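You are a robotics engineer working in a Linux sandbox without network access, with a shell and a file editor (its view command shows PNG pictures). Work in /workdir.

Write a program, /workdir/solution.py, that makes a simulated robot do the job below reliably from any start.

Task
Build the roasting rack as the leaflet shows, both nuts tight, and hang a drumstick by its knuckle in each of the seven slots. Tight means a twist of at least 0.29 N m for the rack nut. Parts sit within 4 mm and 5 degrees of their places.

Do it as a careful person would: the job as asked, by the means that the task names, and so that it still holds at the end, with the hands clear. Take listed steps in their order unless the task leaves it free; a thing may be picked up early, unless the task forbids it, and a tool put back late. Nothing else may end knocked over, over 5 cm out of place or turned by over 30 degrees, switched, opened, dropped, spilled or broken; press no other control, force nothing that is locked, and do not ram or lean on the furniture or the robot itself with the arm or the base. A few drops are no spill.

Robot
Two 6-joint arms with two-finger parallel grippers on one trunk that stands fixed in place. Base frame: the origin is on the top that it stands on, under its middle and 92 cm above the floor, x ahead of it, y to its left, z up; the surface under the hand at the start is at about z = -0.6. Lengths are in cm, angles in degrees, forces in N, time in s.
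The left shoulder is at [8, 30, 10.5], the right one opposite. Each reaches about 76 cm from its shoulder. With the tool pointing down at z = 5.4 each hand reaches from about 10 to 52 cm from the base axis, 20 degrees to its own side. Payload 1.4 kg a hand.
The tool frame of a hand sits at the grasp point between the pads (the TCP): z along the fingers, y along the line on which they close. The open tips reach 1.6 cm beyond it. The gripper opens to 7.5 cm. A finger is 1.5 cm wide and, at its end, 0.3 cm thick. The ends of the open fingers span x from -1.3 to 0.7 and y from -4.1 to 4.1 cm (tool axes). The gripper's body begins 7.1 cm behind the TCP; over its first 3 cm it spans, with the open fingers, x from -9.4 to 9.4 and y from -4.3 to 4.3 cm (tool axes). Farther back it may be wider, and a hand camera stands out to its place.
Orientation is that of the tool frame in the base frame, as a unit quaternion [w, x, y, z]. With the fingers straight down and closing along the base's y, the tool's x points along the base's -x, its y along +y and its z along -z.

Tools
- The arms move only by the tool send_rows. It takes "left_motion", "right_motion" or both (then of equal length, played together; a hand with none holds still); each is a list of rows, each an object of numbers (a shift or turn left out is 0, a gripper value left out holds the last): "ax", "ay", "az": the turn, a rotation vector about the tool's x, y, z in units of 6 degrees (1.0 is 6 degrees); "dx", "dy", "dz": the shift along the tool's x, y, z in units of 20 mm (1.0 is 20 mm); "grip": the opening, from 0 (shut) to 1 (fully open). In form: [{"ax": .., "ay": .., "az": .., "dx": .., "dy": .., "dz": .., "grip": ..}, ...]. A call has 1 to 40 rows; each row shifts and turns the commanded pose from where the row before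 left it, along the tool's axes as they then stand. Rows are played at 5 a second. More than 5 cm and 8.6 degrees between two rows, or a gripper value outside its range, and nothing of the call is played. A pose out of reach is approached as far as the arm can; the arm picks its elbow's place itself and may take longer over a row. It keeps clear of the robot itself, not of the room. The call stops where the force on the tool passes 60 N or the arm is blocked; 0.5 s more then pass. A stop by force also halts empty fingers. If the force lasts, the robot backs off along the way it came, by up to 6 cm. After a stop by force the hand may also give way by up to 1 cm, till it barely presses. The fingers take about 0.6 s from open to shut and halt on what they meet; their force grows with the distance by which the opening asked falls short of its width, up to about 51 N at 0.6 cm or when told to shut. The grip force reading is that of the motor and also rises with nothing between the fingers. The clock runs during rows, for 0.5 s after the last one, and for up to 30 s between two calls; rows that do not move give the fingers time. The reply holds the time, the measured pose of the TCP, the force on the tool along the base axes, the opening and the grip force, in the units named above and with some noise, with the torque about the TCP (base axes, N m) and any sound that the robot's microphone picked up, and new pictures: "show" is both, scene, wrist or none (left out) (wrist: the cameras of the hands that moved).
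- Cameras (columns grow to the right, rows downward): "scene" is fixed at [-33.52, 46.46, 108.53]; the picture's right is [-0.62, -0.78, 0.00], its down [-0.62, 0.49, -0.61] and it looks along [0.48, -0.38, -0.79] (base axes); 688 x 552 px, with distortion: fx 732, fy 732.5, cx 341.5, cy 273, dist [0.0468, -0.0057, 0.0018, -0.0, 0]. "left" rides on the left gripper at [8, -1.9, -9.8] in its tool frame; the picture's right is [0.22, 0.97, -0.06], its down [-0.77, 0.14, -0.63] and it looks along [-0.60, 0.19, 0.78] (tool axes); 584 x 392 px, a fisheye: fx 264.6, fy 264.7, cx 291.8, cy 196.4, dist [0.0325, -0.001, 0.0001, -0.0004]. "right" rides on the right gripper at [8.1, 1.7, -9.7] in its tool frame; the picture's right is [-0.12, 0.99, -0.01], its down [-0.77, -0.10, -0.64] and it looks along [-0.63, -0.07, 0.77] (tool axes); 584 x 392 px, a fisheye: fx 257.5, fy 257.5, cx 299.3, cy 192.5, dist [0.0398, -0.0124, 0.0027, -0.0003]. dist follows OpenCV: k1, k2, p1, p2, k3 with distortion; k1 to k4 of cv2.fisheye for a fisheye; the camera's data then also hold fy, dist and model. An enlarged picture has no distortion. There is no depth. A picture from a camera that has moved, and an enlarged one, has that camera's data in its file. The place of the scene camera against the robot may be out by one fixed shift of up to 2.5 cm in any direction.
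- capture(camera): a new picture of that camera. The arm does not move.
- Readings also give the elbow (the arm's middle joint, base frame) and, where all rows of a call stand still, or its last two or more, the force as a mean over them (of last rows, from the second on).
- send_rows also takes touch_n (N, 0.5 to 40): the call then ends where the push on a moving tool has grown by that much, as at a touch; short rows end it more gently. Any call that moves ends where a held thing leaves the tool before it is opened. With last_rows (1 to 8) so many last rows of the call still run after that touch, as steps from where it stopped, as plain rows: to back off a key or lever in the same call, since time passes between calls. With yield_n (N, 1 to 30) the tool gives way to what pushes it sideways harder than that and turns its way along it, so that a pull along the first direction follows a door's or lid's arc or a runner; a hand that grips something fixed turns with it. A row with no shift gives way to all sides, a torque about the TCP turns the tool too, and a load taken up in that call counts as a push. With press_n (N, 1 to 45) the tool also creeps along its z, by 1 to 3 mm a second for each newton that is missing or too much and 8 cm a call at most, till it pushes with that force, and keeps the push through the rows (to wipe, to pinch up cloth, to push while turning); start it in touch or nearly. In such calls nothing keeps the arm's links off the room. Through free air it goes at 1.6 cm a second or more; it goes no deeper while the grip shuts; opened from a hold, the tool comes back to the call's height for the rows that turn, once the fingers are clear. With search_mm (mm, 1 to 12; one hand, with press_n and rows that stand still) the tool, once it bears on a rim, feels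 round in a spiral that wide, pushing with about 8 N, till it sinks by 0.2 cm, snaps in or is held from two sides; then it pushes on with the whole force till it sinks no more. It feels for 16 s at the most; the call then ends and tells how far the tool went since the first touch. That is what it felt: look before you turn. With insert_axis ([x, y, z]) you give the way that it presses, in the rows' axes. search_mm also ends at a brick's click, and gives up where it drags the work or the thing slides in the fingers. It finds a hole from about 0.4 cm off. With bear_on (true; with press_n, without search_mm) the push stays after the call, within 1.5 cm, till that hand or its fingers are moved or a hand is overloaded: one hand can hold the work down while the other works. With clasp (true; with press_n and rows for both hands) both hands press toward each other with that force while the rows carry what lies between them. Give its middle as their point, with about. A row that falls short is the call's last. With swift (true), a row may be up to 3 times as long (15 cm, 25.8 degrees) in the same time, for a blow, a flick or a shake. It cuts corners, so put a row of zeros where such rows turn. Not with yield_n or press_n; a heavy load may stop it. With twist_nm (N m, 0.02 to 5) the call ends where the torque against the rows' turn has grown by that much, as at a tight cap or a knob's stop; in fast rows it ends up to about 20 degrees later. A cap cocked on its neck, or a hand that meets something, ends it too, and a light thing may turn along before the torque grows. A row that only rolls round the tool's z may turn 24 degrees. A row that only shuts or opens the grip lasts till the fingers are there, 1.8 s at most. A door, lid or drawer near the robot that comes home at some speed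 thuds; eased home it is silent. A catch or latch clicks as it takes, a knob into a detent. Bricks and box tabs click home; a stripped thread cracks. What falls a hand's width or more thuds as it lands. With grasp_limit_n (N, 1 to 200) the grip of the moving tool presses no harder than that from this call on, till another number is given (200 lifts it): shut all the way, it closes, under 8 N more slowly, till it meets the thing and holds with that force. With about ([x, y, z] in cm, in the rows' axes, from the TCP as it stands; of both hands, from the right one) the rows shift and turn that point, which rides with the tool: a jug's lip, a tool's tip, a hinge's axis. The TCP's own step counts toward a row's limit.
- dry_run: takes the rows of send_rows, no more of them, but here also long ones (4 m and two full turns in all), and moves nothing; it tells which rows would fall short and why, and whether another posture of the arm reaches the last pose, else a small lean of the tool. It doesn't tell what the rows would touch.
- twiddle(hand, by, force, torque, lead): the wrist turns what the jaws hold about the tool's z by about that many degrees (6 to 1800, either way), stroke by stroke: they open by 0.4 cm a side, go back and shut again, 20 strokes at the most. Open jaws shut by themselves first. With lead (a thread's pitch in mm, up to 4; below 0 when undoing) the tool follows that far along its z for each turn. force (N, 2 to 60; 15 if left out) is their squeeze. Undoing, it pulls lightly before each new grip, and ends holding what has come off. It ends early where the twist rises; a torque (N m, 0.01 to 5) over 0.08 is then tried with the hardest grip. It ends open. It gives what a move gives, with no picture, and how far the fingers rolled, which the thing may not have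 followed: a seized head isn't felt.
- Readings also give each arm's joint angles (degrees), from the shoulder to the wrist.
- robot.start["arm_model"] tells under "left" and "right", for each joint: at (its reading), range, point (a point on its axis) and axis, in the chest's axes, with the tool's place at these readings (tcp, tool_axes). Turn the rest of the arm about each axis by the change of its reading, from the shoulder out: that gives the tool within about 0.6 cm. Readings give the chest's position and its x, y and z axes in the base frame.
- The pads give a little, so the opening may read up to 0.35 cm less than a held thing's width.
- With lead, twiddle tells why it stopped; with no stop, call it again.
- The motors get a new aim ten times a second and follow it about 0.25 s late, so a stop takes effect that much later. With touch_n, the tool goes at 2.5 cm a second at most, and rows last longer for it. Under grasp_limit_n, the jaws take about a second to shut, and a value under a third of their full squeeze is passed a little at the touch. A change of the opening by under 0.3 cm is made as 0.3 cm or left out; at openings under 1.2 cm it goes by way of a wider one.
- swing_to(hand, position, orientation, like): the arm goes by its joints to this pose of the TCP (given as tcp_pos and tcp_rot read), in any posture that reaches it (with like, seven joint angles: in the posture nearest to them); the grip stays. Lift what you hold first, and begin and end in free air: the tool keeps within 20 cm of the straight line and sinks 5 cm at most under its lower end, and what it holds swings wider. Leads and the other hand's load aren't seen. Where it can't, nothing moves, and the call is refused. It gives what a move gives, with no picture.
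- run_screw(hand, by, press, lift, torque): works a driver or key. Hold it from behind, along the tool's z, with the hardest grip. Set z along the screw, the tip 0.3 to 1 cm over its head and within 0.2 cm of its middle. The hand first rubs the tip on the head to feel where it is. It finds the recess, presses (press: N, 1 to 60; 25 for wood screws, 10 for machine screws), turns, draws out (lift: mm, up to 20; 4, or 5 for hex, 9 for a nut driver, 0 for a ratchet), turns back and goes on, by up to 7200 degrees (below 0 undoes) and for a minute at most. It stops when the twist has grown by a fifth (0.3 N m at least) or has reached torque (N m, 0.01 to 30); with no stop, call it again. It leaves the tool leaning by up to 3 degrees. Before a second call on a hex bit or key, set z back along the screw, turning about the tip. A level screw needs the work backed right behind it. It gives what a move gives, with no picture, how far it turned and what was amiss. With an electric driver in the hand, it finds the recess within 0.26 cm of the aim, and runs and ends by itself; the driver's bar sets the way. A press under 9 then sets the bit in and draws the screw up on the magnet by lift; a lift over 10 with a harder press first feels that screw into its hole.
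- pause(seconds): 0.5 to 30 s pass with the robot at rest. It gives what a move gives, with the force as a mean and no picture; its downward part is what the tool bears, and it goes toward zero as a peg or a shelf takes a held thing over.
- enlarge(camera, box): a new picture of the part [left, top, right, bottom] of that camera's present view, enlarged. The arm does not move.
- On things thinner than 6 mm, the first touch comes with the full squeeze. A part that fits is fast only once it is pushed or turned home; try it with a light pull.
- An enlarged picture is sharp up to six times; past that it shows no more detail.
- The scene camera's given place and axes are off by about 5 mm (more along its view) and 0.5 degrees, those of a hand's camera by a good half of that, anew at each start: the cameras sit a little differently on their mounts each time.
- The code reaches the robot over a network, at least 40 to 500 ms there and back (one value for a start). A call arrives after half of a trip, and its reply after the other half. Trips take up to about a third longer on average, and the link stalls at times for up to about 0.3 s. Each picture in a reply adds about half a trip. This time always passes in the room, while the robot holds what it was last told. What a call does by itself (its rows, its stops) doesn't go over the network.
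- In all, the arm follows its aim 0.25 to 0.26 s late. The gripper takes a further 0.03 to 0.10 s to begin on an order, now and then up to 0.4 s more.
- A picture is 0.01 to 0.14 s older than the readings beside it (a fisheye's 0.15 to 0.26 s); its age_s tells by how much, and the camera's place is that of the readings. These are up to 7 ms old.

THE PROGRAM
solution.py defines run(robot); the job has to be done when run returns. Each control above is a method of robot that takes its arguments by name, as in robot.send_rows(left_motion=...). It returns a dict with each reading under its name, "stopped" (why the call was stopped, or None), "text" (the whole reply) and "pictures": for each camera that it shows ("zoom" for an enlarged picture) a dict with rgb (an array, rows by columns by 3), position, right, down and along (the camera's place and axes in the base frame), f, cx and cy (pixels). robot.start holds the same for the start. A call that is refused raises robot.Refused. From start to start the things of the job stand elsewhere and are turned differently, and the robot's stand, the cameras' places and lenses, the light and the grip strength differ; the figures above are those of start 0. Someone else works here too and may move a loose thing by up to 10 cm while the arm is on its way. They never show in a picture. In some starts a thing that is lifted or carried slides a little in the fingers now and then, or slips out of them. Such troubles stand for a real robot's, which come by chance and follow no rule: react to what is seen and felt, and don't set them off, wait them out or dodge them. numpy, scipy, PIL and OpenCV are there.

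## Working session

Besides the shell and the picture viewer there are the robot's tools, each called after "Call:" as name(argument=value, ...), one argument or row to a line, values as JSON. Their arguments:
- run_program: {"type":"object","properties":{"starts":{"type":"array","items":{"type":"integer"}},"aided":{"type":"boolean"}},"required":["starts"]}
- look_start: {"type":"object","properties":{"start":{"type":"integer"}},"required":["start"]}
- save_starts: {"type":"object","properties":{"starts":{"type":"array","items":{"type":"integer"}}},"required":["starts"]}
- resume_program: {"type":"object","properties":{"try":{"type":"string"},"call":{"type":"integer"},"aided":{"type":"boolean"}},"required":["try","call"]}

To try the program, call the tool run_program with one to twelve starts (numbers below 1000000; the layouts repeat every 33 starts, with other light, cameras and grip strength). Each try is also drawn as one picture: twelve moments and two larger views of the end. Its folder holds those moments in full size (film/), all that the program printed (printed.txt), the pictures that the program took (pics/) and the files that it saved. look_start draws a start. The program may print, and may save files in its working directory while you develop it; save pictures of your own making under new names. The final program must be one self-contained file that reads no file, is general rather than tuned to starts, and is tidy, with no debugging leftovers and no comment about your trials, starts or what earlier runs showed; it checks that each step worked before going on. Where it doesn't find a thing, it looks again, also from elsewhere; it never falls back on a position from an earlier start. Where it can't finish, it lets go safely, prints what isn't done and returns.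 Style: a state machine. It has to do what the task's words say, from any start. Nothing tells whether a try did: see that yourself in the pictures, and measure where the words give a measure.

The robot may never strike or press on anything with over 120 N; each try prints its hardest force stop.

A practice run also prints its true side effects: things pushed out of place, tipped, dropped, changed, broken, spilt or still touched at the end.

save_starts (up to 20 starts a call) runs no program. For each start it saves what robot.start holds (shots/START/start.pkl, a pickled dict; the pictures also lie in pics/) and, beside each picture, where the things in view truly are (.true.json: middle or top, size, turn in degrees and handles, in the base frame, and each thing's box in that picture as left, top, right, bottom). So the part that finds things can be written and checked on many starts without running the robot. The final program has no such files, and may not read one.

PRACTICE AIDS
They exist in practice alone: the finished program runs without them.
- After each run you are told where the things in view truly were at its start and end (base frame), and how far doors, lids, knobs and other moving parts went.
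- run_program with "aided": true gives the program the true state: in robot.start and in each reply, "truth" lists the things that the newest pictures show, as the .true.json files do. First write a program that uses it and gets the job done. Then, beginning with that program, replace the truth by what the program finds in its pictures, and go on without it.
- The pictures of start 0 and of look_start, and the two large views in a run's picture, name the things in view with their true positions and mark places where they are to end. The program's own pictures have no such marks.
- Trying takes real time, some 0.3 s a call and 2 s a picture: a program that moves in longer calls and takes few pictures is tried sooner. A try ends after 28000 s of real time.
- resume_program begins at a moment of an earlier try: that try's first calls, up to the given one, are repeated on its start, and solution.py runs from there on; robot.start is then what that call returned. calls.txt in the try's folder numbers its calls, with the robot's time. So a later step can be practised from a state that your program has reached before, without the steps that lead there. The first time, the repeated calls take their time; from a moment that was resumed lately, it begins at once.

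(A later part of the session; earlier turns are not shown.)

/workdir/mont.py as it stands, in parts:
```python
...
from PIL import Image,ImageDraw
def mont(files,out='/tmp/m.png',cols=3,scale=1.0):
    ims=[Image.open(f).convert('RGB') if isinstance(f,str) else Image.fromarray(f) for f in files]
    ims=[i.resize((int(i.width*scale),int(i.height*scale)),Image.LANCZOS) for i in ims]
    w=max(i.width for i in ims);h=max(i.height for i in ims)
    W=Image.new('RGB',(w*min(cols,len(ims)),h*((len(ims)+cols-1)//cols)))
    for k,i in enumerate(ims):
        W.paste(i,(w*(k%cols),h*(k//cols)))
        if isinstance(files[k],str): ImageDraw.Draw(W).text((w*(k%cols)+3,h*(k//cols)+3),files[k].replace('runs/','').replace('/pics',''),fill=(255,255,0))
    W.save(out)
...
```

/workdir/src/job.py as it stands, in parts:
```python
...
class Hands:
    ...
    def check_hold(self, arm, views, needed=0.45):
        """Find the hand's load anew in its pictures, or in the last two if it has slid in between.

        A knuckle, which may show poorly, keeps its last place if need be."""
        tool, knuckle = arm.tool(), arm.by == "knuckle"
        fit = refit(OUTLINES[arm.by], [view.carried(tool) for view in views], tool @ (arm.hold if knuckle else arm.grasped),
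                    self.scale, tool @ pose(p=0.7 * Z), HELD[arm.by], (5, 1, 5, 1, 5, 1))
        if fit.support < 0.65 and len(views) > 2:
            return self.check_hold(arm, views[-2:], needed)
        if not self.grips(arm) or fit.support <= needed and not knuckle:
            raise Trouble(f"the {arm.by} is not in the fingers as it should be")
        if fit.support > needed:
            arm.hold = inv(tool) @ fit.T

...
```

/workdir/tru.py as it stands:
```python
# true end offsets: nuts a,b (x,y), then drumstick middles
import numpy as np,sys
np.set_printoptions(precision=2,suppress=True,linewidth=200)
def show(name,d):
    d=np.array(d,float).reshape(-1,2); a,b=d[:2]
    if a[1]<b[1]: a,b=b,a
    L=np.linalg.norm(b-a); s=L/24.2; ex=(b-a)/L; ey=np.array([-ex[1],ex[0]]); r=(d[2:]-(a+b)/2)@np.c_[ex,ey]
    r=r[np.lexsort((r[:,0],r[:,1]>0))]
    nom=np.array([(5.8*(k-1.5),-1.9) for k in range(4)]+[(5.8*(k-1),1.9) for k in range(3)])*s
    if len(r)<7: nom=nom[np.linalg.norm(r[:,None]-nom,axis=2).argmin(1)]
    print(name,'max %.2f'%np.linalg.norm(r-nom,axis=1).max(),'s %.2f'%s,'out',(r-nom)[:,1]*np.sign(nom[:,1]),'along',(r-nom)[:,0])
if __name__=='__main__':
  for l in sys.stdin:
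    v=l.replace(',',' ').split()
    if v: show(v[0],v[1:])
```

Call:
run_program(
  starts=[198,205,207,213,214,222,224,226,227,230],
)

```text
start 198: the program ran to its end; ended at 2250 s after 1349 calls; force stops 0; side effects: none; picture: runs/046_start198/film.png
truly, at the start (base frame, cm): drip tray middle [19.9, 4.0, 0.8], turned -86.0 degrees; rack post middle [35.7, 14.2, 7.4], turned 99.0 degrees; rack post middle [40.1, -5.6, 7.4], turned 109.0 degrees; slotted rail middle [44.0, 5.9, 1.4], turned 98.0 degrees; chicken drumstick middle [19.0, 28.9, 1.7], turned -3.0 degrees; chicken drumstick middle [26.0, 29.9, 1.7], turned -157.0 degrees; chicken drumstick middle [33.1, 27.6, 1.7], turned -6.0 degrees; chicken drumstick middle [18.7, -21.8, 1.8], turned -28.0 degrees; chicken drumstick middle [27.4, -24.1, 1.8], turned 166.0 degrees; chicken drumstick middle [34.1, -22.9, 1.8], turned -168.0 degrees; chicken drumstick middle [42.5, -24.4, 1.8], turned -156.0 degrees; rack nut middle [35.1, 6.3, 1.0], turned -66.0 degrees; rack nut middle [36.4, 0.5, 1.0], turned 43.0 degrees; long chicken board middle [31.5, -22.6, -0.2], turned -93.0 degrees; short chicken board middle [26.0, 28.3, -0.3], turned -86.0 degrees; front left burner knob middle [26.5, -43.4, 0.1], turned to 0.0 degrees (shut 0.0, open 180.0)
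truly, at the end (base frame, cm): drip tray middle [20.0, 4.0, 0.8], turned -86.0 degrees; rack post middle [19.1, 15.8, 7.1], turned 2.0 degrees; slotted rail middle [20.0, 4.0, 13.0], turned -85.0 degrees; chicken drumstick middle [22.1, 4.2, 8.7], turned 110.0 degrees; chicken drumstick middle [21.3, 9.8, 8.7], turned 80.0 degrees; chicken drumstick middle [14.7, 13.6, 1.7], turned 74.0 degrees; chicken drumstick middle [22.8, -1.4, 8.7], turned -70.0 degrees; chicken drumstick middle [3.3, 7.8, 1.0], turned 109.0 degrees; chicken drumstick middle [18.0, 6.7, 8.7], turned -131.0 degrees; chicken drumstick middle [18.6, -4.6, 8.7], turned 119.0 degrees; rack nut middle [19.1, 15.8, 14.0], turned -176.0 degrees; rack nut middle [20.9, -7.8, 14.0], turned -166.0 degrees; kettle lid middle [39.6, 53.9, 20.8], turned to -0.0 degrees (shut 0.0, open 82.0); kettle switch middle [30.3, 48.0, 3.2], turned to 0.0 degrees (shut 0.0, open 14.0); front left burner knob middle [26.5, -43.4, 0.1], turned to 0.0 degrees (shut 0.0, open 180.0); kettle middle [39.8, 51.1, 10.7], turned -86.0 degrees
truly, parts that move: front left burner knob turns from 0 (shut) to 180 (open) degrees: 0 at the start, 0 to 0 on the way, 0 at the end; kettle lid turns from 0 (shut) to 82 (open) degrees: -0 at the start, -0 to -0 on the way, -0 at the end; kettle switch turns from 0 (shut) to 14 (open) degrees: 0 at the start, 0 to 0 on the way, 0 at the end; top left unit drawer slides from 0 (shut) to 475 (open) mm: 0 at the start, 0 to 0 on the way, 0 at the end; back left burner knob turns from 0 (shut) to 180 (open) degrees: 0 at the start, 0 to 0 on the way, 0 at the end
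lay_rail: stopped in row 7 (right hand): the held thing left the tool; the commanded pose is now the measured one
fit_nut: the nut is not where it was
fit_nut: the nut is not where it was
hang_drumstick: stopped in row 10 (right hand): the held thing left the tool; the commanded pose is now the measured one
hang_drumstick: the drumstick is not where it was
Not done: 2 of 7 drumstick(s)

start 205: the program ran to its end; ended at 1964 s after 1226 calls; force stops 0; side effects: none; picture: runs/046_start205/film.png
truly, at the start (base frame, cm): drip tray middle [21.5, -11.8, 1.2], turned -90.0 degrees; rack post middle [33.7, 0.8, 8.5], turned -91.0 degrees; rack post middle [33.9, -23.7, 8.5], turned -1.0 degrees; slotted rail middle [42.5, -11.7, 1.9], turned 79.0 degrees; chicken drumstick middle [18.6, 13.2, 2.2], turned -175.0 degrees; chicken drumstick middle [25.8, 13.8, 2.2], turned -175.0 degrees; chicken drumstick middle [33.1, 14.4, 2.2], turned -175.0 degrees; chicken drumstick middle [19.3, -37.6, 2.2], turned 0.0 degrees; chicken drumstick middle [26.1, -37.6, 2.2], turned 0.0 degrees; chicken drumstick middle [32.9, -37.6, 2.2], turned 0.0 degrees; chicken drumstick middle [39.7, -37.6, 2.2], turned 0.0 degrees; rack nut middle [33.5, -3.3, 1.4], turned 50.0 degrees; rack nut middle [35.2, -16.3, 1.4], turned 75.0 degrees; long chicken board middle [29.5, -37.7, 0.0], turned -90.0 degrees; kettle middle [38.6, 35.6, 11.0], turned -88.0 degrees; kettle lid middle [38.5, 38.4, 21.1], turned to -0.0 degrees (shut 0.0, open 82.0)
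truly, at the end (base frame, cm): drip tray middle [21.5, -11.8, 1.2], turned -90.0 degrees; rack post middle [21.6, -24.8, 8.1], turned 180.0 degrees; rack post middle [21.4, 1.2, 8.1], turned 89.0 degrees; slotted rail middle [21.5, -11.9, 14.6], turned -90.0 degrees; chicken drumstick middle [19.4, -15.0, 9.9], turned 105.0 degrees; chicken drumstick middle [23.3, -5.4, 9.9], turned -93.0 degrees; chicken drumstick middle [23.3, -18.3, 9.9], turned 78.0 degrees; chicken drumstick middle [19.4, -21.1, 9.9], turned 128.0 degrees; chicken drumstick middle [19.4, -2.6, 9.9], turned 105.0 degrees; chicken drumstick middle [19.3, -8.7, 9.9], turned 93.0 degrees; chicken drumstick middle [23.4, -11.8, 9.9], turned 135.0 degrees; rack nut middle [21.4, 1.2, 15.7], turned -161.0 degrees; rack nut middle [21.6, -24.8, 15.7], turned 127.0 degrees; kettle lid middle [38.5, 38.4, 21.1], turned to -0.0 degrees (shut 0.0, open 82.0); kettle middle [38.6, 35.6, 11.0], turned -88.0 degrees; kettle switch middle [29.0, 32.8, 3.4], turned to 0.0 degrees (shut 0.0, open 14.0)
truly, parts that move: kettle lid turns from 0 (shut) to 82 (open) degrees: -0 at the start, -0 to -0 on the way, -0 at the end; kettle switch turns from 0 (shut) to 14 (open) degrees: 0 at the start, 0 to 0 on the way, 0 at the end; front left burner knob turns from 0 (shut) to 180 (open) degrees: 0 at the start, 0 to 0 on the way, 0 at the end
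Done: the rack is built and loaded.

start 207: the program ran to its end; ended at 1647 s after 1014 calls; force stops 0; side effects: none; picture: runs/046_start207/film.png
truly, at the start (base frame, cm): drip tray middle [18.1, -15.1, 0.6], turned -77.0 degrees; rack post middle [30.8, 0.4, 7.8], turned 101.0 degrees; rack post middle [34.6, -21.5, 7.8], turned 94.0 degrees; slotted rail middle [41.0, -9.6, 1.3], turned -87.0 degrees; chicken drumstick middle [10.5, 9.6, 1.6], turned -173.0 degrees; chicken drumstick middle [17.4, 10.4, 1.6], turned -173.0 degrees; chicken drumstick middle [24.3, 11.3, 1.6], turned -173.0 degrees; chicken drumstick middle [20.7, -40.0, 1.6], turned 9.0 degrees; chicken drumstick middle [27.9, -38.8, 1.6], turned 9.0 degrees; chicken drumstick middle [35.1, -37.6, 1.6], turned 9.0 degrees; chicken drumstick middle [42.3, -36.4, 1.6], turned 9.0 degrees; rack nut middle [32.4, -7.0, 0.8], turned 89.0 degrees; rack nut middle [34.0, -14.1, 0.8], turned -125.0 degrees; kettle middle [31.4, 34.4, 10.4], turned -82.0 degrees; kettle lid middle [31.1, 37.2, 20.5], turned to -0.0 degrees (shut 0.0, open 82.0); kettle base middle [31.1, 37.5, 0.2], turned -81.0 degrees
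truly, at the end (base frame, cm): drip tray middle [18.1, -15.2, 0.6], turned -77.0 degrees; rack post middle [15.2, -2.8, 7.4], turned 102.0 degrees; slotted rail middle [18.1, -15.2, 13.8], turned -77.0 degrees; chicken drumstick middle [14.4, -6.7, 9.1], turned 144.0 degrees; chicken drumstick middle [15.6, -12.6, 9.1], turned 148.0 degrees; chicken drumstick middle [18.4, -8.7, 9.2], turned 107.0 degrees; chicken drumstick middle [18.1, -24.5, 9.1], turned 102.0 degrees; chicken drumstick middle [16.7, -18.6, 9.1], turned 104.0 degrees; chicken drumstick middle [19.7, -14.8, 9.1], turned 141.0 degrees; chicken drumstick middle [21.2, -20.7, 9.1], turned 120.0 degrees; rack nut middle [15.2, -2.8, 14.9], turned 95.0 degrees; rack nut middle [20.9, -27.5, 14.9], turned -81.0 degrees; kettle lid middle [31.1, 37.2, 20.5], turned to -0.0 degrees (shut 0.0, open 82.0); kettle middle [31.4, 34.4, 10.4], turned -82.0 degrees; kettle switch middle [22.2, 30.7, 2.9], turned to 0.0 degrees (shut 0.0, open 14.0); kettle base middle [31.1, 37.5, 0.2], turned -81.0 degrees
truly, parts that move: kettle lid turns from 0 (shut) to 82 (open) degrees: -0 at the start, -0 to -0 on the way, -0 at the end; kettle switch turns from 0 (shut) to 14 (open) degrees: 0 at the start, 0 to 0 on the way, 0 at the end; front left burner knob turns from 0 (shut) to 180 (open) degrees: 0 at the start, 0 to 0 on the way, 0 at the end
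Done: the rack is built and loaded.

start 213: the program ran to its end; ended at 1794 s after 1066 calls; force stops 0; side effects: none; picture: runs/046_start213/film.png
truly, at the start (base frame, cm): drip tray middle [21.3, -17.6, 1.1], turned -95.0 degrees; rack post middle [35.6, -6.9, 8.3], turned 85.0 degrees; rack post middle [33.5, -31.1, 8.3], turned 85.0 degrees; slotted rail middle [42.2, -19.8, 1.8], turned 90.0 degrees; chicken drumstick middle [20.9, 7.3, 2.1], turned 175.0 degrees; chicken drumstick middle [28.1, 6.6, 2.1], turned 175.0 degrees; chicken drumstick middle [35.3, 5.9, 2.1], turned 175.0 degrees; chicken drumstick middle [15.2, -42.4, 2.0], turned -6.0 degrees; chicken drumstick middle [22.4, -43.2, 2.0], turned -6.0 degrees; chicken drumstick middle [29.7, -43.9, 2.0], turned -6.0 degrees; chicken drumstick middle [36.9, -44.6, 2.0], turned -6.0 degrees; rack nut middle [34.1, -14.2, 1.2], turned -122.0 degrees; rack nut middle [32.7, -18.7, 1.2], turned 170.0 degrees; rack parts board middle [39.3, -19.4, 1.0], turned -95.0 degrees; kettle switch middle [35.3, 25.1, 3.3], turned to 0.0 degrees (shut 0.0, open 14.0); kettle middle [45.1, 26.5, 10.9], turned -96.0 degrees
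truly, at the end (base frame, cm): drip tray middle [21.4, -17.6, 1.1], turned -95.0 degrees; rack post middle [20.2, -30.3, 7.8], turned 84.0 degrees; rack post middle [22.4, -4.9, 7.8], turned 174.0 degrees; slotted rail middle [21.2, -17.6, 14.3], turned -95.0 degrees; chicken drumstick middle [23.6, -11.6, 9.6], turned 143.0 degrees; chicken drumstick middle [20.1, -8.3, 9.6], turned -120.0 degrees; chicken drumstick middle [23.1, -17.7, 9.6], turned 89.0 degrees; chicken drumstick middle [18.2, -26.6, 9.6], turned 125.0 degrees; chicken drumstick middle [22.5, -23.9, 9.6], turned 100.0 degrees; chicken drumstick middle [19.8, -14.4, 9.6], turned 145.0 degrees; chicken drumstick middle [19.1, -20.6, 9.6], turned 129.0 degrees; rack nut middle [22.4, -4.9, 15.4], turned -142.0 degrees; rack nut middle [20.2, -30.3, 15.4], turned 29.0 degrees; kettle lid middle [45.5, 29.3, 21.0], turned to -0.0 degrees (shut 0.0, open 82.0); kettle switch middle [35.3, 25.1, 3.3], turned to 0.0 degrees (shut 0.0, open 14.0); kettle middle [45.1, 26.5, 10.9], turned -96.0 degrees
truly, parts that move: kettle switch turns from 0 (shut) to 14 (open) degrees: 0 at the start, 0 to 0 on the way, 0 at the end; kettle lid turns from 0 (shut) to 82 (open) degrees: -0 at the start, -0 to -0 on the way, -0 at the end; front left burner knob turns from 0 (shut) to 180 (open) degrees: 0 at the start, 0 to 0 on the way, 0 at the end
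lay_rail: the rail is not where it was
Done: the rack is built and loaded.

start 214: the program ran to its end; ended at 1764 s after 1092 calls; force stops 0; side effects: none; picture: runs/046_start214/film.png
truly, at the start (base frame, cm): drip tray middle [20.5, -17.1, 1.3], turned -94.0 degrees; rack post middle [34.3, -5.5, 8.6], turned 85.0 degrees; rack post middle [32.1, -30.3, 8.6], turned 85.0 degrees; slotted rail middle [41.3, -18.4, 2.0], turned -103.0 degrees; chicken drumstick middle [22.5, 8.3, 2.3], turned 176.0 degrees; chicken drumstick middle [29.5, 7.9, 2.3], turned 176.0 degrees; chicken drumstick middle [36.6, 7.4, 2.3], turned 176.0 degrees; chicken drumstick middle [18.0, -44.4, 2.2], turned -2.0 degrees; chicken drumstick middle [24.9, -44.6, 2.2], turned -2.0 degrees; chicken drumstick middle [31.7, -44.8, 2.2], turned -2.0 degrees; chicken drumstick middle [38.6, -44.9, 2.2], turned -2.0 degrees; rack nut middle [33.8, -14.2, 1.4], turned 7.0 degrees; rack nut middle [32.4, -19.3, 1.4], turned 51.0 degrees; rack parts board middle [38.0, -18.3, 1.2], turned -95.0 degrees; long chicken board middle [31.0, -45.9, 0.0], turned -87.0 degrees; kettle switch middle [34.5, 26.5, 3.5], turned to 0.0 degrees (shut 0.0, open 14.0)
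truly, at the end (base frame, cm): drip tray middle [23.0, -19.6, 1.3], turned -105.0 degrees; rack post middle [19.6, -32.2, 8.2], turned 73.0 degrees; rack post middle [26.3, -6.9, 8.2], turned 163.0 degrees; slotted rail middle [23.1, -19.6, 14.9], turned -105.0 degrees; chicken drumstick middle [20.6, -22.1, 10.0], turned 110.0 degrees; chicken drumstick middle [23.8, -10.1, 10.0], turned -141.0 degrees; chicken drumstick middle [25.1, -20.1, 10.0], turned 90.0 degrees; chicken drumstick middle [26.5, -14.1, 10.0], turned 61.0 degrees; chicken drumstick middle [23.4, -26.1, 10.0], turned 60.0 degrees; chicken drumstick middle [22.1, -16.0, 10.0], turned 119.0 degrees; chicken drumstick middle [19.0, -28.1, 10.0], turned 101.0 degrees; rack nut middle [26.3, -6.9, 15.9], turned -177.0 degrees; rack nut middle [19.6, -32.2, 15.9], turned 85.0 degrees; kettle lid middle [44.5, 31.1, 21.1], turned to -0.0 degrees (shut 0.0, open 82.0); kettle switch middle [34.5, 26.5, 3.5], turned to 0.0 degrees (shut 0.0, open 14.0); kettle middle [44.3, 28.3, 11.0], turned -93.0 degrees
truly, parts that move: kettle switch turns from 0 (shut) to 14 (open) degrees: 0 at the start, 0 to 0 on the way, 0 at the end; kettle lid turns from 0 (shut) to 82 (open) degrees: -0 at the start, -0 to -0 on the way, -0 at the end; top left unit drawer slides from 0 (shut) to 475 (open) mm: 0 at the start, 0 to 0 on the way, 0 at the end; front left burner knob turns from 0 (shut) to 180 (open) degrees: 0 at the start, 0 to 0 on the way, 0 at the end
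fit_nut: the nut is not where it was
Done: the rack is built and loaded.

start 222: the program ran to its end; ended at 2545 s after 1275 calls; force stops 0; side effects: none; picture: runs/046_start222/film.png
truly, at the start (base frame, cm): drip tray middle [28.2, -21.2, 0.5], turned -80.0 degrees; rack post middle [39.0, -7.2, 7.3], turned 102.0 degrees; rack post middle [45.7, -28.5, 7.3], turned 110.0 degrees; slotted rail middle [48.6, -17.1, 1.2], turned 105.0 degrees; chicken drumstick middle [22.7, 1.3, 1.5], turned 16.0 degrees; chicken drumstick middle [30.6, 3.8, 1.5], turned 19.0 degrees; chicken drumstick middle [37.2, 3.7, 1.5], turned 22.0 degrees; chicken drumstick middle [29.5, -44.8, 1.6], turned -170.0 degrees; chicken drumstick middle [37.6, -44.1, 1.6], turned -149.0 degrees; chicken drumstick middle [47.1, -43.3, 1.6], turned -171.0 degrees; chicken drumstick middle [53.8, -39.9, 1.6], turned 5.0 degrees; rack nut middle [40.1, -11.1, 0.7], turned 107.0 degrees; rack nut middle [42.9, -21.1, 0.7], turned -155.0 degrees; rack parts board middle [45.8, -17.4, 0.4], turned -78.0 degrees; long chicken board middle [42.3, -43.3, -0.5], turned -81.0 degrees; kettle lid middle [40.0, 31.2, 20.5], turned to -0.0 degrees (shut 0.0, open 82.0)
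truly, at the end (base frame, cm): drip tray middle [28.2, -21.3, 0.5], turned -80.0 degrees; rack post middle [30.3, -33.1, 6.9], turned 98.0 degrees; slotted rail middle [28.1, -21.3, 13.0], turned -80.0 degrees; chicken drumstick middle [24.7, -12.9, 8.6], turned 85.0 degrees; chicken drumstick middle [25.9, -18.7, 8.6], turned -77.0 degrees; chicken drumstick middle [26.9, -24.4, 8.6], turned 115.0 degrees; chicken drumstick middle [30.1, -21.0, 8.6], turned -65.0 degrees; chicken drumstick middle [31.1, -26.6, 8.6], turned -65.0 degrees; chicken drumstick middle [28.0, -30.1, 8.6], turned 101.0 degrees; rack nut middle [26.1, -9.5, 14.0], turned 76.0 degrees; rack nut middle [30.3, -33.1, 14.0], turned -98.0 degrees; kettle lid middle [40.0, 31.2, 20.5], turned to -0.0 degrees (shut 0.0, open 82.0); kettle middle [40.5, 28.4, 10.4], turned -80.0 degrees; kettle switch middle [31.4, 24.4, 2.9], turned to 0.0 degrees (shut 0.0, open 14.0); kettle base middle [39.9, 31.5, 0.2], turned -80.0 degrees; long chicken board middle [42.3, -43.3, -0.5], turned -81.0 degrees
truly, parts that move: kettle lid turns from 0 (shut) to 82 (open) degrees: -0 at the start, -0 to -0 on the way, -0 at the end; kettle switch turns from 0 (shut) to 14 (open) degrees: 0 at the start, 0 to 0 on the way, 0 at the end; top left unit drawer slides from 0 (shut) to 475 (open) mm: 0 at the start, 0 to 0 on the way, 0 at the end; front left burner knob turns from 0 (shut) to 180 (open) degrees: 0 at the start, 0 to 0 on the way, 0 at the end
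stand_post: the post is not where it was
stand_post: the post is not in the fingers as it should be
hang_drumstick: stopped in row 4 (right hand): the held thing left the tool; the commanded pose is now the measured one
Done: the rack is built and loaded.

start 224: the program ran to its end; ended at 1544 s after 1074 calls; force stops 0; side effects: none; picture: runs/046_start224/film.png
truly, at the start (base frame, cm): drip tray middle [23.9, -20.5, 1.1], turned -80.0 degrees; rack post middle [36.5, -9.3, 7.6], turned 104.0 degrees; rack post middle [42.8, -29.3, 7.6], turned 112.0 degrees; slotted rail middle [45.8, -18.3, 1.7], turned -77.0 degrees; chicken drumstick middle [22.2, 6.5, 2.1], turned 16.0 degrees; chicken drumstick middle [27.6, 4.2, 2.1], turned 5.0 degrees; chicken drumstick middle [36.0, 9.7, 2.1], turned 29.0 degrees; chicken drumstick middle [27.0, -44.8, 2.1], turned 140.0 degrees; chicken drumstick middle [33.4, -45.5, 2.1], turned 177.0 degrees; chicken drumstick middle [41.4, -44.7, 2.1], turned -14.0 degrees; chicken drumstick middle [49.0, -43.8, 2.1], turned 170.0 degrees; rack nut middle [37.5, -14.2, 1.2], turned 8.0 degrees; rack nut middle [41.2, -22.8, 1.2], turned 10.0 degrees; kettle lid middle [37.6, 34.1, 21.1], turned to -0.0 degrees (shut 0.0, open 82.0); rack parts board middle [43.0, -19.2, 1.0], turned -78.0 degrees; kettle middle [38.0, 31.3, 11.0], turned -80.0 degrees
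truly, at the end (base frame, cm): drip tray middle [24.1, -20.9, 1.1], turned -81.0 degrees; rack post middle [25.9, -32.4, 7.2], turned 98.0 degrees; rack post middle [22.3, -9.4, 7.2], turned 97.0 degrees; slotted rail middle [24.2, -20.9, 13.1], turned -81.0 degrees; chicken drumstick middle [21.0, -12.9, 8.8], turned 60.0 degrees; chicken drumstick middle [22.6, -24.0, 8.8], turned 54.0 degrees; chicken drumstick middle [25.0, -15.0, 8.8], turned 84.0 degrees; chicken drumstick middle [22.1, -18.4, 8.8], turned 114.0 degrees; chicken drumstick middle [25.8, -20.7, 8.9], turned -92.0 degrees; chicken drumstick middle [23.4, -29.5, 8.9], turned 128.0 degrees; chicken drumstick middle [26.9, -26.1, 8.8], turned 114.0 degrees; rack nut middle [22.3, -9.4, 14.1], turned -149.0 degrees; rack nut middle [25.9, -32.4, 14.1], turned -80.0 degrees; kettle lid middle [37.6, 34.1, 21.1], turned to -0.0 degrees (shut 0.0, open 82.0); kettle middle [38.0, 31.3, 11.0], turned -80.0 degrees; kettle switch middle [28.9, 27.4, 3.5], turned to 0.0 degrees (shut 0.0, open 14.0)
truly, parts that move: kettle lid turns from 0 (shut) to 82 (open) degrees: -0 at the start, -0 to -0 on the way, -0 at the end; kettle switch turns from 0 (shut) to 14 (open) degrees: 0 at the start, 0 to 0 on the way, 0 at the end; front left burner knob turns from 0 (shut) to 180 (open) degrees: 0 at the start, 0 to 0 on the way, 0 at the end; top left unit drawer slides from 0 (shut) to 475 (open) mm: 0 at the start, 0 to 0 on the way, 0 at the end
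fit_nut: the nut is not where it was
hang_drumstick: there is no room to lean the hand
hang_drumstick: there is no room to lean the hand
Done: the rack is built and loaded.

start 226: the program ran to its end; ended at 1599 s after 1083 calls; force stops 0; side effects: none; picture: runs/046_start226/film.png
truly, at the start (base frame, cm): drip tray middle [22.7, -1.9, 1.2], turned -87.0 degrees; rack post middle [37.2, 9.9, 8.1], turned 96.0 degrees; rack post middle [41.8, -11.8, 8.1], turned 89.0 degrees; slotted rail middle [46.4, -1.1, 1.9], turned 98.0 degrees; chicken drumstick middle [24.1, 23.3, 2.2], turned 11.0 degrees; chicken drumstick middle [30.5, 22.4, 2.2], turned -179.0 degrees; chicken drumstick middle [37.5, 23.1, 2.2], turned 21.0 degrees; chicken drumstick middle [22.2, -28.2, 2.2], turned 13.0 degrees; chicken drumstick middle [30.8, -27.6, 2.2], turned 171.0 degrees; chicken drumstick middle [35.7, -28.4, 2.2], turned -179.0 degrees; chicken drumstick middle [42.5, -26.0, 2.2], turned -160.0 degrees; rack nut middle [37.8, 2.2, 1.3], turned -137.0 degrees; rack nut middle [38.0, -7.1, 1.3], turned 84.0 degrees; long chicken board middle [32.3, -27.0, 0.1], turned -85.0 degrees; short chicken board middle [29.2, 24.7, 0.1], turned -90.0 degrees; kettle switch middle [33.9, 43.5, 3.5], turned to 0.0 degrees (shut 0.0, open 14.0)
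truly, at the end (base frame, cm): drip tray middle [22.9, -1.8, 1.2], turned -86.0 degrees; rack post middle [22.1, 10.4, 7.7], turned 2.0 degrees; rack post middle [23.7, -14.1, 7.7], turned 92.0 degrees; slotted rail middle [22.8, -1.8, 13.9], turned -87.0 degrees; chicken drumstick middle [24.2, 4.2, 9.4], turned 86.0 degrees; chicken drumstick middle [20.9, 1.0, 9.4], turned 51.0 degrees; chicken drumstick middle [20.6, 6.9, 9.4], turned 90.0 degrees; chicken drumstick middle [21.6, -10.7, 9.4], turned 138.0 degrees; chicken drumstick middle [25.1, -7.6, 9.4], turned 91.0 degrees; chicken drumstick middle [21.3, -4.8, 9.4], turned 108.0 degrees; chicken drumstick middle [24.6, -1.7, 9.4], turned 138.0 degrees; rack nut middle [22.1, 10.4, 14.9], turned -115.0 degrees; rack nut middle [23.7, -14.1, 14.9], turned 11.0 degrees; kettle lid middle [43.6, 48.9, 21.2], turned to -0.0 degrees (shut 0.0, open 82.0); kettle switch middle [33.9, 43.5, 3.5], turned to 0.0 degrees (shut 0.0, open 14.0); front left burner knob middle [24.2, -47.4, 0.4], turned to 0.0 degrees (shut 0.0, open 180.0)
truly, parts that move: kettle switch turns from 0 (shut) to 14 (open) degrees: 0 at the start, 0 to 0 on the way, 0 at the end; kettle lid turns from 0 (shut) to 82 (open) degrees: -0 at the start, -0 to -0 on the way, -0 at the end; front left burner knob turns from 0 (shut) to 180 (open) degrees: 0 at the start, 0 to 0 on the way, 0 at the end; back left burner knob turns from 0 (shut) to 180 (open) degrees: 0 at the start, 0 to 0 on the way, 0 at the end; top left unit drawer slides from 0 (shut) to 475 (open) mm: 0 at the start, 0 to 0 on the way, 0 at the end; dial turns from 0 (shut) to 355 (open) degrees: 0 at the start, 0 to 0 on the way, 0 at the end
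fit_nut: the nut is not where it was
Done: the rack is built and loaded.

start 227: the program ran to its end; ended at 1531 s after 1018 calls; force stops 0; side effects: none; picture: runs/046_start227/film.png
truly, at the start (base frame, cm): drip tray middle [26.5, -7.2, 0.6], turned -82.0 degrees; rack post middle [38.3, 7.7, 7.0], turned 86.0 degrees; rack post middle [39.2, -9.8, 7.0], turned 96.0 degrees; slotted rail middle [46.4, -0.9, 1.3], turned -92.0 degrees; chicken drumstick middle [19.1, 15.1, 1.6], turned -155.0 degrees; chicken drumstick middle [25.9, 17.2, 1.6], turned 12.0 degrees; chicken drumstick middle [30.7, 18.7, 1.6], turned -156.0 degrees; chicken drumstick middle [28.3, -31.3, 1.6], turned 37.0 degrees; chicken drumstick middle [37.4, -30.1, 1.6], turned -1.0 degrees; chicken drumstick middle [42.5, -30.7, 1.6], turned 168.0 degrees; chicken drumstick middle [51.8, -24.4, 1.6], turned 25.0 degrees; rack nut middle [39.3, 3.1, 0.8], turned 32.0 degrees; rack nut middle [38.9, -5.1, 0.8], turned -134.0 degrees; long chicken board middle [40.4, -28.5, -0.4], turned -84.0 degrees; short chicken board middle [24.8, 18.9, -0.4], turned -77.0 degrees; kettle switch middle [27.8, 39.6, 3.0], turned to 0.0 degrees (shut 0.0, open 14.0)
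truly, at the end (base frame, cm): drip tray middle [26.5, -7.3, 0.6], turned -82.0 degrees; rack post middle [25.0, 4.0, 6.7], turned 5.0 degrees; rack post middle [28.0, -18.6, 6.7], turned 96.0 degrees; slotted rail middle [26.4, -7.3, 12.5], turned -82.0 degrees; chicken drumstick middle [27.3, -1.7, 8.3], turned 100.0 degrees; chicken drumstick middle [28.1, -7.0, 8.3], turned 73.0 degrees; chicken drumstick middle [23.7, 0.6, 8.2], turned -127.0 degrees; chicken drumstick middle [24.4, -4.7, 8.3], turned 86.0 degrees; chicken drumstick middle [25.9, -15.6, 8.2], turned 113.0 degrees; chicken drumstick middle [25.2, -10.2, 8.3], turned 88.0 degrees; chicken drumstick middle [28.8, -12.5, 8.3], turned 89.0 degrees; rack nut middle [25.0, 4.0, 13.4], turned -88.0 degrees; rack nut middle [28.0, -18.6, 13.4], turned 36.0 degrees; kettle lid middle [36.1, 46.8, 20.7], turned to -0.0 degrees (shut 0.0, open 82.0); kettle switch middle [27.8, 39.6, 3.0], turned to 0.0 degrees (shut 0.0, open 14.0); kettle middle [36.7, 44.1, 10.6], turned -77.0 degrees
truly, parts that move: kettle switch turns from 0 (shut) to 14 (open) degrees: 0 at the start, 0 to 0 on the way, 0 at the end; front left burner knob turns from 0 (shut) to 180 (open) degrees: 0 at the start, 0 to 0 on the way, 0 at the end; kettle lid turns from 0 (shut) to 82 (open) degrees: -0 at the start, -0 to -0 on the way, -0 at the end
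Done: the rack is built and loaded.

start 230: the program ran to its end; ended at 2192 s after 1438 calls; force stops 0; side effects: none; picture: runs/046_start230/film.png
truly, at the start (base frame, cm): drip tray middle [21.5, -32.5, 1.0], turned -97.0 degrees; rack post middle [34.6, -22.6, 8.1], turned 92.0 degrees; rack post middle [35.4, -46.6, 8.1], turned 92.0 degrees; slotted rail middle [43.2, -34.7, 1.7], turned -101.0 degrees; chicken drumstick middle [22.2, -6.5, 2.0], turned -3.0 degrees; chicken drumstick middle [28.3, -6.8, 2.0], turned -4.0 degrees; chicken drumstick middle [35.8, -5.6, 2.0], turned -33.0 degrees; chicken drumstick middle [17.8, -58.8, 1.9], turned 2.0 degrees; chicken drumstick middle [25.1, -58.5, 1.9], turned 2.0 degrees; chicken drumstick middle [32.3, -58.2, 1.9], turned 2.0 degrees; chicken drumstick middle [39.6, -58.0, 1.9], turned 2.0 degrees; rack nut middle [34.9, -29.7, 1.2], turned -180.0 degrees; rack nut middle [34.6, -33.8, 1.2], turned 43.0 degrees; rack parts board middle [39.7, -34.4, 0.9], turned -88.0 degrees; kettle lid middle [45.7, 16.8, 20.9], turned to -0.0 degrees (shut 0.0, open 82.0); kettle middle [45.3, 14.1, 10.8], turned -98.0 degrees
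truly, at the end (base frame, cm): drip tray middle [21.5, -32.5, 1.0], turned -97.0 degrees; rack post middle [20.0, -45.1, 7.7], turned 82.0 degrees; slotted rail middle [21.6, -32.6, 14.1], turned -97.0 degrees; chicken drumstick middle [24.3, -26.8, 9.4], turned -82.0 degrees; chicken drumstick middle [20.7, -23.3, 9.4], turned 40.0 degrees; chicken drumstick middle [23.3, -32.7, 9.5], turned -89.0 degrees; chicken drumstick middle [19.7, -29.3, 9.4], turned 98.0 degrees; chicken drumstick middle [18.3, -41.3, 9.4], turned 70.0 degrees; chicken drumstick middle [19.0, -35.3, 9.4], turned 68.0 degrees; chicken drumstick middle [22.6, -38.8, 9.5], turned 80.0 degrees; rack nut middle [23.0, -19.9, 15.2], turned -129.0 degrees; rack nut middle [20.0, -45.1, 15.2], turned 29.0 degrees; kettle lid middle [45.7, 16.8, 20.9], turned to -0.0 degrees (shut 0.0, open 82.0); kettle switch middle [35.4, 13.0, 3.2], turned to 0.0 degrees (shut 0.0, open 14.0); kettle middle [45.3, 14.1, 10.8], turned -98.0 degrees; long chicken board middle [31.0, -58.9, -0.2], turned -86.0 degrees
truly, parts that move: kettle lid turns from 0 (shut) to 82 (open) degrees: -0 at the start, -0 to -0 on the way, -0 at the end; kettle switch turns from 0 (shut) to 14 (open) degrees: 0 at the start, 0 to 0 on the way, 0 at the end; top left unit drawer slides from 0 (shut) to 475 (open) mm: 0 at the start, 0 to 0 on the way, 0 at the end; front left burner knob turns from 0 (shut) to 180 (open) degrees: 0 at the start, 0 to 0 on the way, 0 at the end; back left burner knob turns from 0 (shut) to 180 (open) degrees: 0 at the start, 0 to 0 on the way, 0 at the end; dial turns from 0 (shut) to 355 (open) degrees: 0 at the start, 0 to 0 on the way, 0 at the end
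hang_drumstick: the knuckle has slid to the fingertips
hang_drumstick: the drumstick is not where it was
Done: the rack is built and loaded.
```

```bash
cd /workdir; python tru.py <<'E'
205 21.4 1.2 21.6 -24.8 19.4 -15.0 23.3 -5.4 23.3 -18.3 19.4 -21.1 19.4 -2.6 19.3 -8.7 23.4 -11.8
207 15.2 -2.8 20.9 -27.5 14.4 -6.7 15.6 -12.6 18.4 -8.7 18.1 -24.5 16.7 -18.6 19.7 -14.8 21.2 -20.7
213 22.4 -4.9 20.2 -30.3 23.6 -11.6 20.1 -8.3 23.1 -17.7 18.2 -26.6 22.5 -23.9 19.8 -14.4 19.1 -20.6
214 26.3 -6.9 19.6 -32.2 20.6 -22.1 23.8 -10.1 25.1 -20.1 26.5 -14.1 23.4 -26.1 22.1 -16.0 19.0 -28.1
222 26.1 -9.5 30.3 -33.1 24.7 -12.9 25.9 -18.7 26.9 -24.4 30.1 -21.0 31.1 -26.6 28.0 -30.1
224 22.3 -9.4 25.9 -32.4 21.0 -12.9 22.6 -24.0 25.0 -15.0 22.1 -18.4 25.8 -20.7 23.4 -29.5 26.9 -26.1
226 22.1 10.4 23.7 -14.1 24.2 4.2 20.9 1.0 20.6 6.9 21.6 -10.7 25.1 -7.6 21.3 -4.8 24.6 -1.7
227 25.0 4.0 28.0 -18.6 27.3 -1.7 28.1 -7.0 23.7 0.6 24.4 -4.7 25.9 -15.6 25.2 -10.2 28.8 -12.5
230 23.0 -19.9 20.0 -45.1 24.3 -26.8 20.7 -23.3 23.3 -32.7 19.7 -29.3 18.3 -41.3 19.0 -35.3 22.6 -38.8
E
cat > sheet.py <<'E'
# sheet.py run first last every cols size -> /tmp/m.png (by index into the zoom pictures; negative = from the end)
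import glob,os,sys,cv2,numpy as np
r=sys.argv[1]; a,b,e,c,z=map(int,sys.argv[2:7]); out=sys.argv[7] if sys.argv[7:] else '/tmp/m.png'
fs=sorted(glob.glob('/workdir/runs/%s/pics/*_zoom.png'%r),key=lambda f:int(os.path.basename(f).split('_')[0]))
idx=list(range(len(fs)))[a:b or None:e]; ims=[]
for i in idx:
    im=cv2.resize(cv2.imread(fs[i]),(z,z),interpolation=cv2.INTER_AREA); cv2.putText(im,'%d:%s'%(i,os.path.basename(fs[i]).split('_')[0]),(3,14),0,.5,(0,255,255),1); ims.append(im)
ims+=[ims[0]*0]*(-len(ims)%c)
cv2.imwrite(out,np.vstack([np.hstack(ims[i:i+c]) for i in range(0,len(ims),c)])); print(len(fs),'pictures')
E
python sheet.py 046_start198 -240 0 4 10 180; python sheet.py 046_start222 -8 0 1 4 300 /tmp/m2.png
```

```text
205 max 0.41 s 1.07 out [-0.01  0.13  0.08  0.13 -0.19 -0.14 -0.29] along [ 0.13 -0.    0.07 -0.06 -0.15  0.01  0.28]
207 max 0.34 s 1.05 out [-0.33 -0.18  0.1   0.06 -0.2  -0.3  -0.17] along [ 0.06  0.    0.02  0.01 -0.13  0.03  0.04]
213 max 0.32 s 1.05 out [-0.   -0.23 -0.07  0.31 -0.23 -0.2  -0.26] along [ 0.   -0.    0.12  0.07 -0.07 -0.06  0.06]
214 max 0.46 s 1.08 out [-0.46 -0.32 -0.44 -0.43 -0.02  0.16  0.06] along [ 0.06 -0.08 -0.07 -0.13  0.1  -0.02 -0.06]
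222 max 0.28 s 0.99 out [ 0.09 -0.07 -0.06 -0.14  0.04  0.04] along [-0.27 -0.09 -0.05  0.01  0.04 -0.02]
224 max 0.24 s 0.96 out [-0.   -0.24  0.13  0.19 -0.03 -0.12  0.13] along [-0.01  0.01  0.04  0.02 -0.11  0.07 -0.01]
226 max 0.25 s 1.01 out [-0.2  -0.12 -0.14 -0.05 -0.24 -0.22 -0.11] along [-0.05 -0.03 -0.1  -0.08 -0.07 -0.04 -0.  ]
227 max 0.26 s 0.94 out [-0.05 -0.05 -0.12 -0.1  -0.26 -0.16 -0.19] along [-0.   -0.12 -0.03 -0.05  0.02 -0.09 -0.01]
230 max 0.19 s 1.05 out [-0.11  0.17  0.16  0.14  0.11 -0.18 -0.16] along [ 0.08  0.08  0.03 -0.01  0.09 -0.01  0.04]
432 pictures
418 pictures
```

View /workdir/runs/046_start198/film.png

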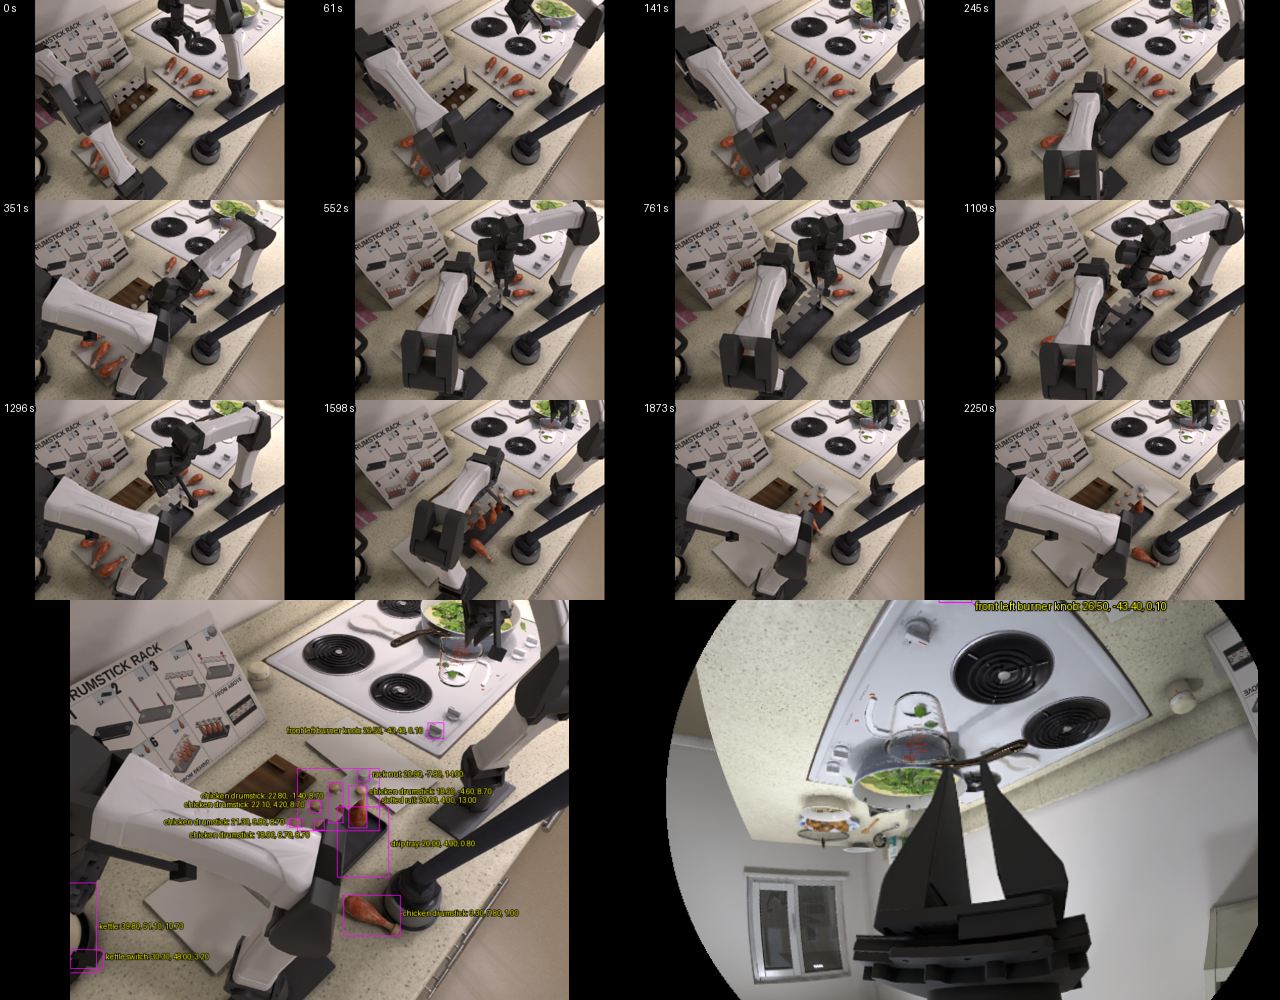

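View /tmp/m.png

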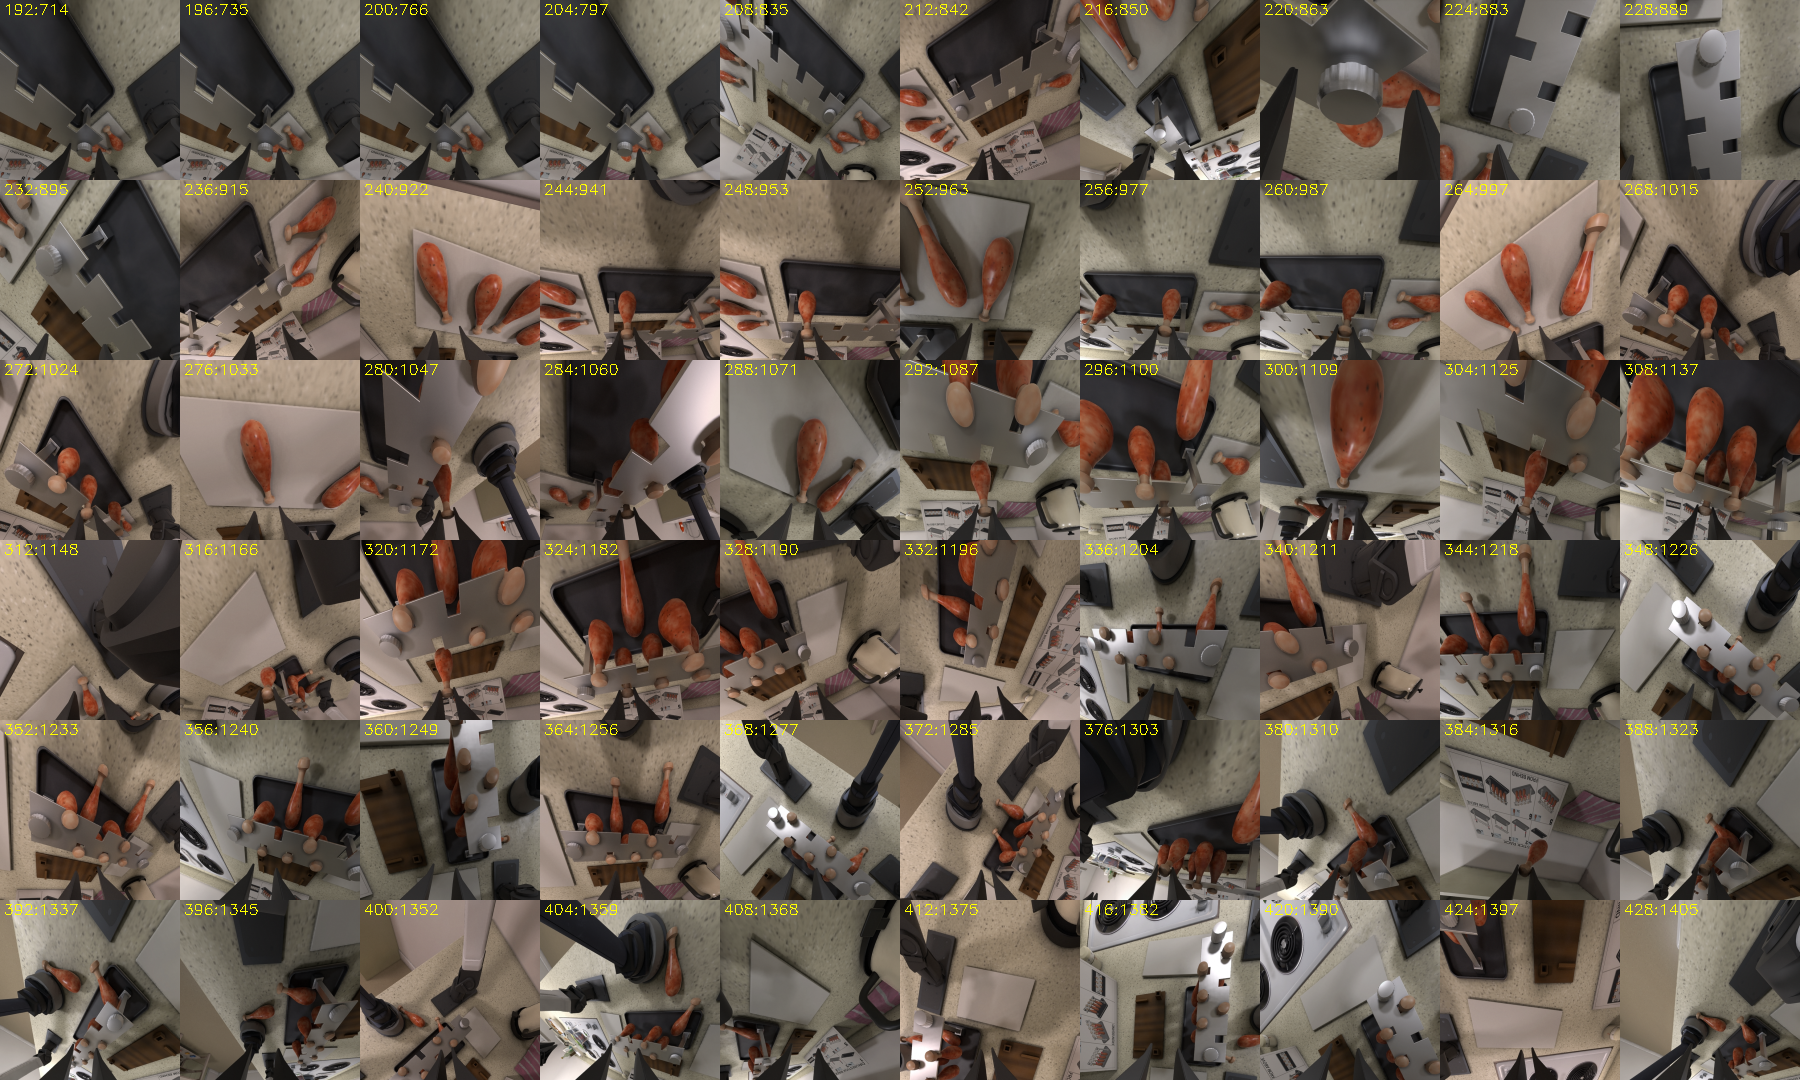

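View /tmp/m2.png

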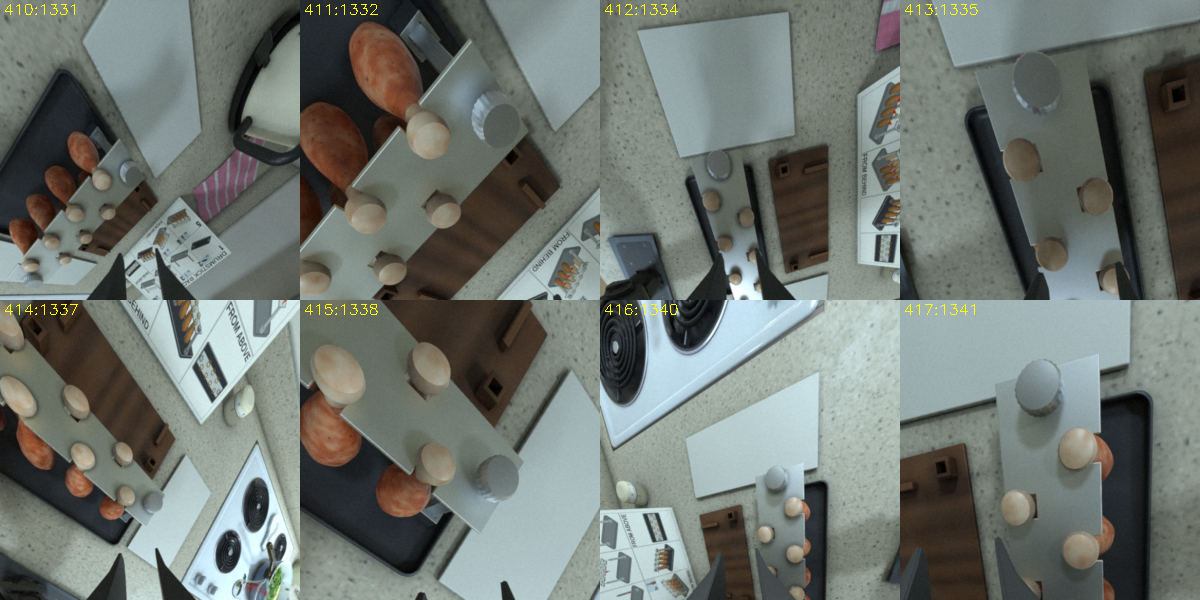

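```bash
cd /workdir; python sheet.py 046_start198 276 324 1 8 230
```

```text
432 pictures
```

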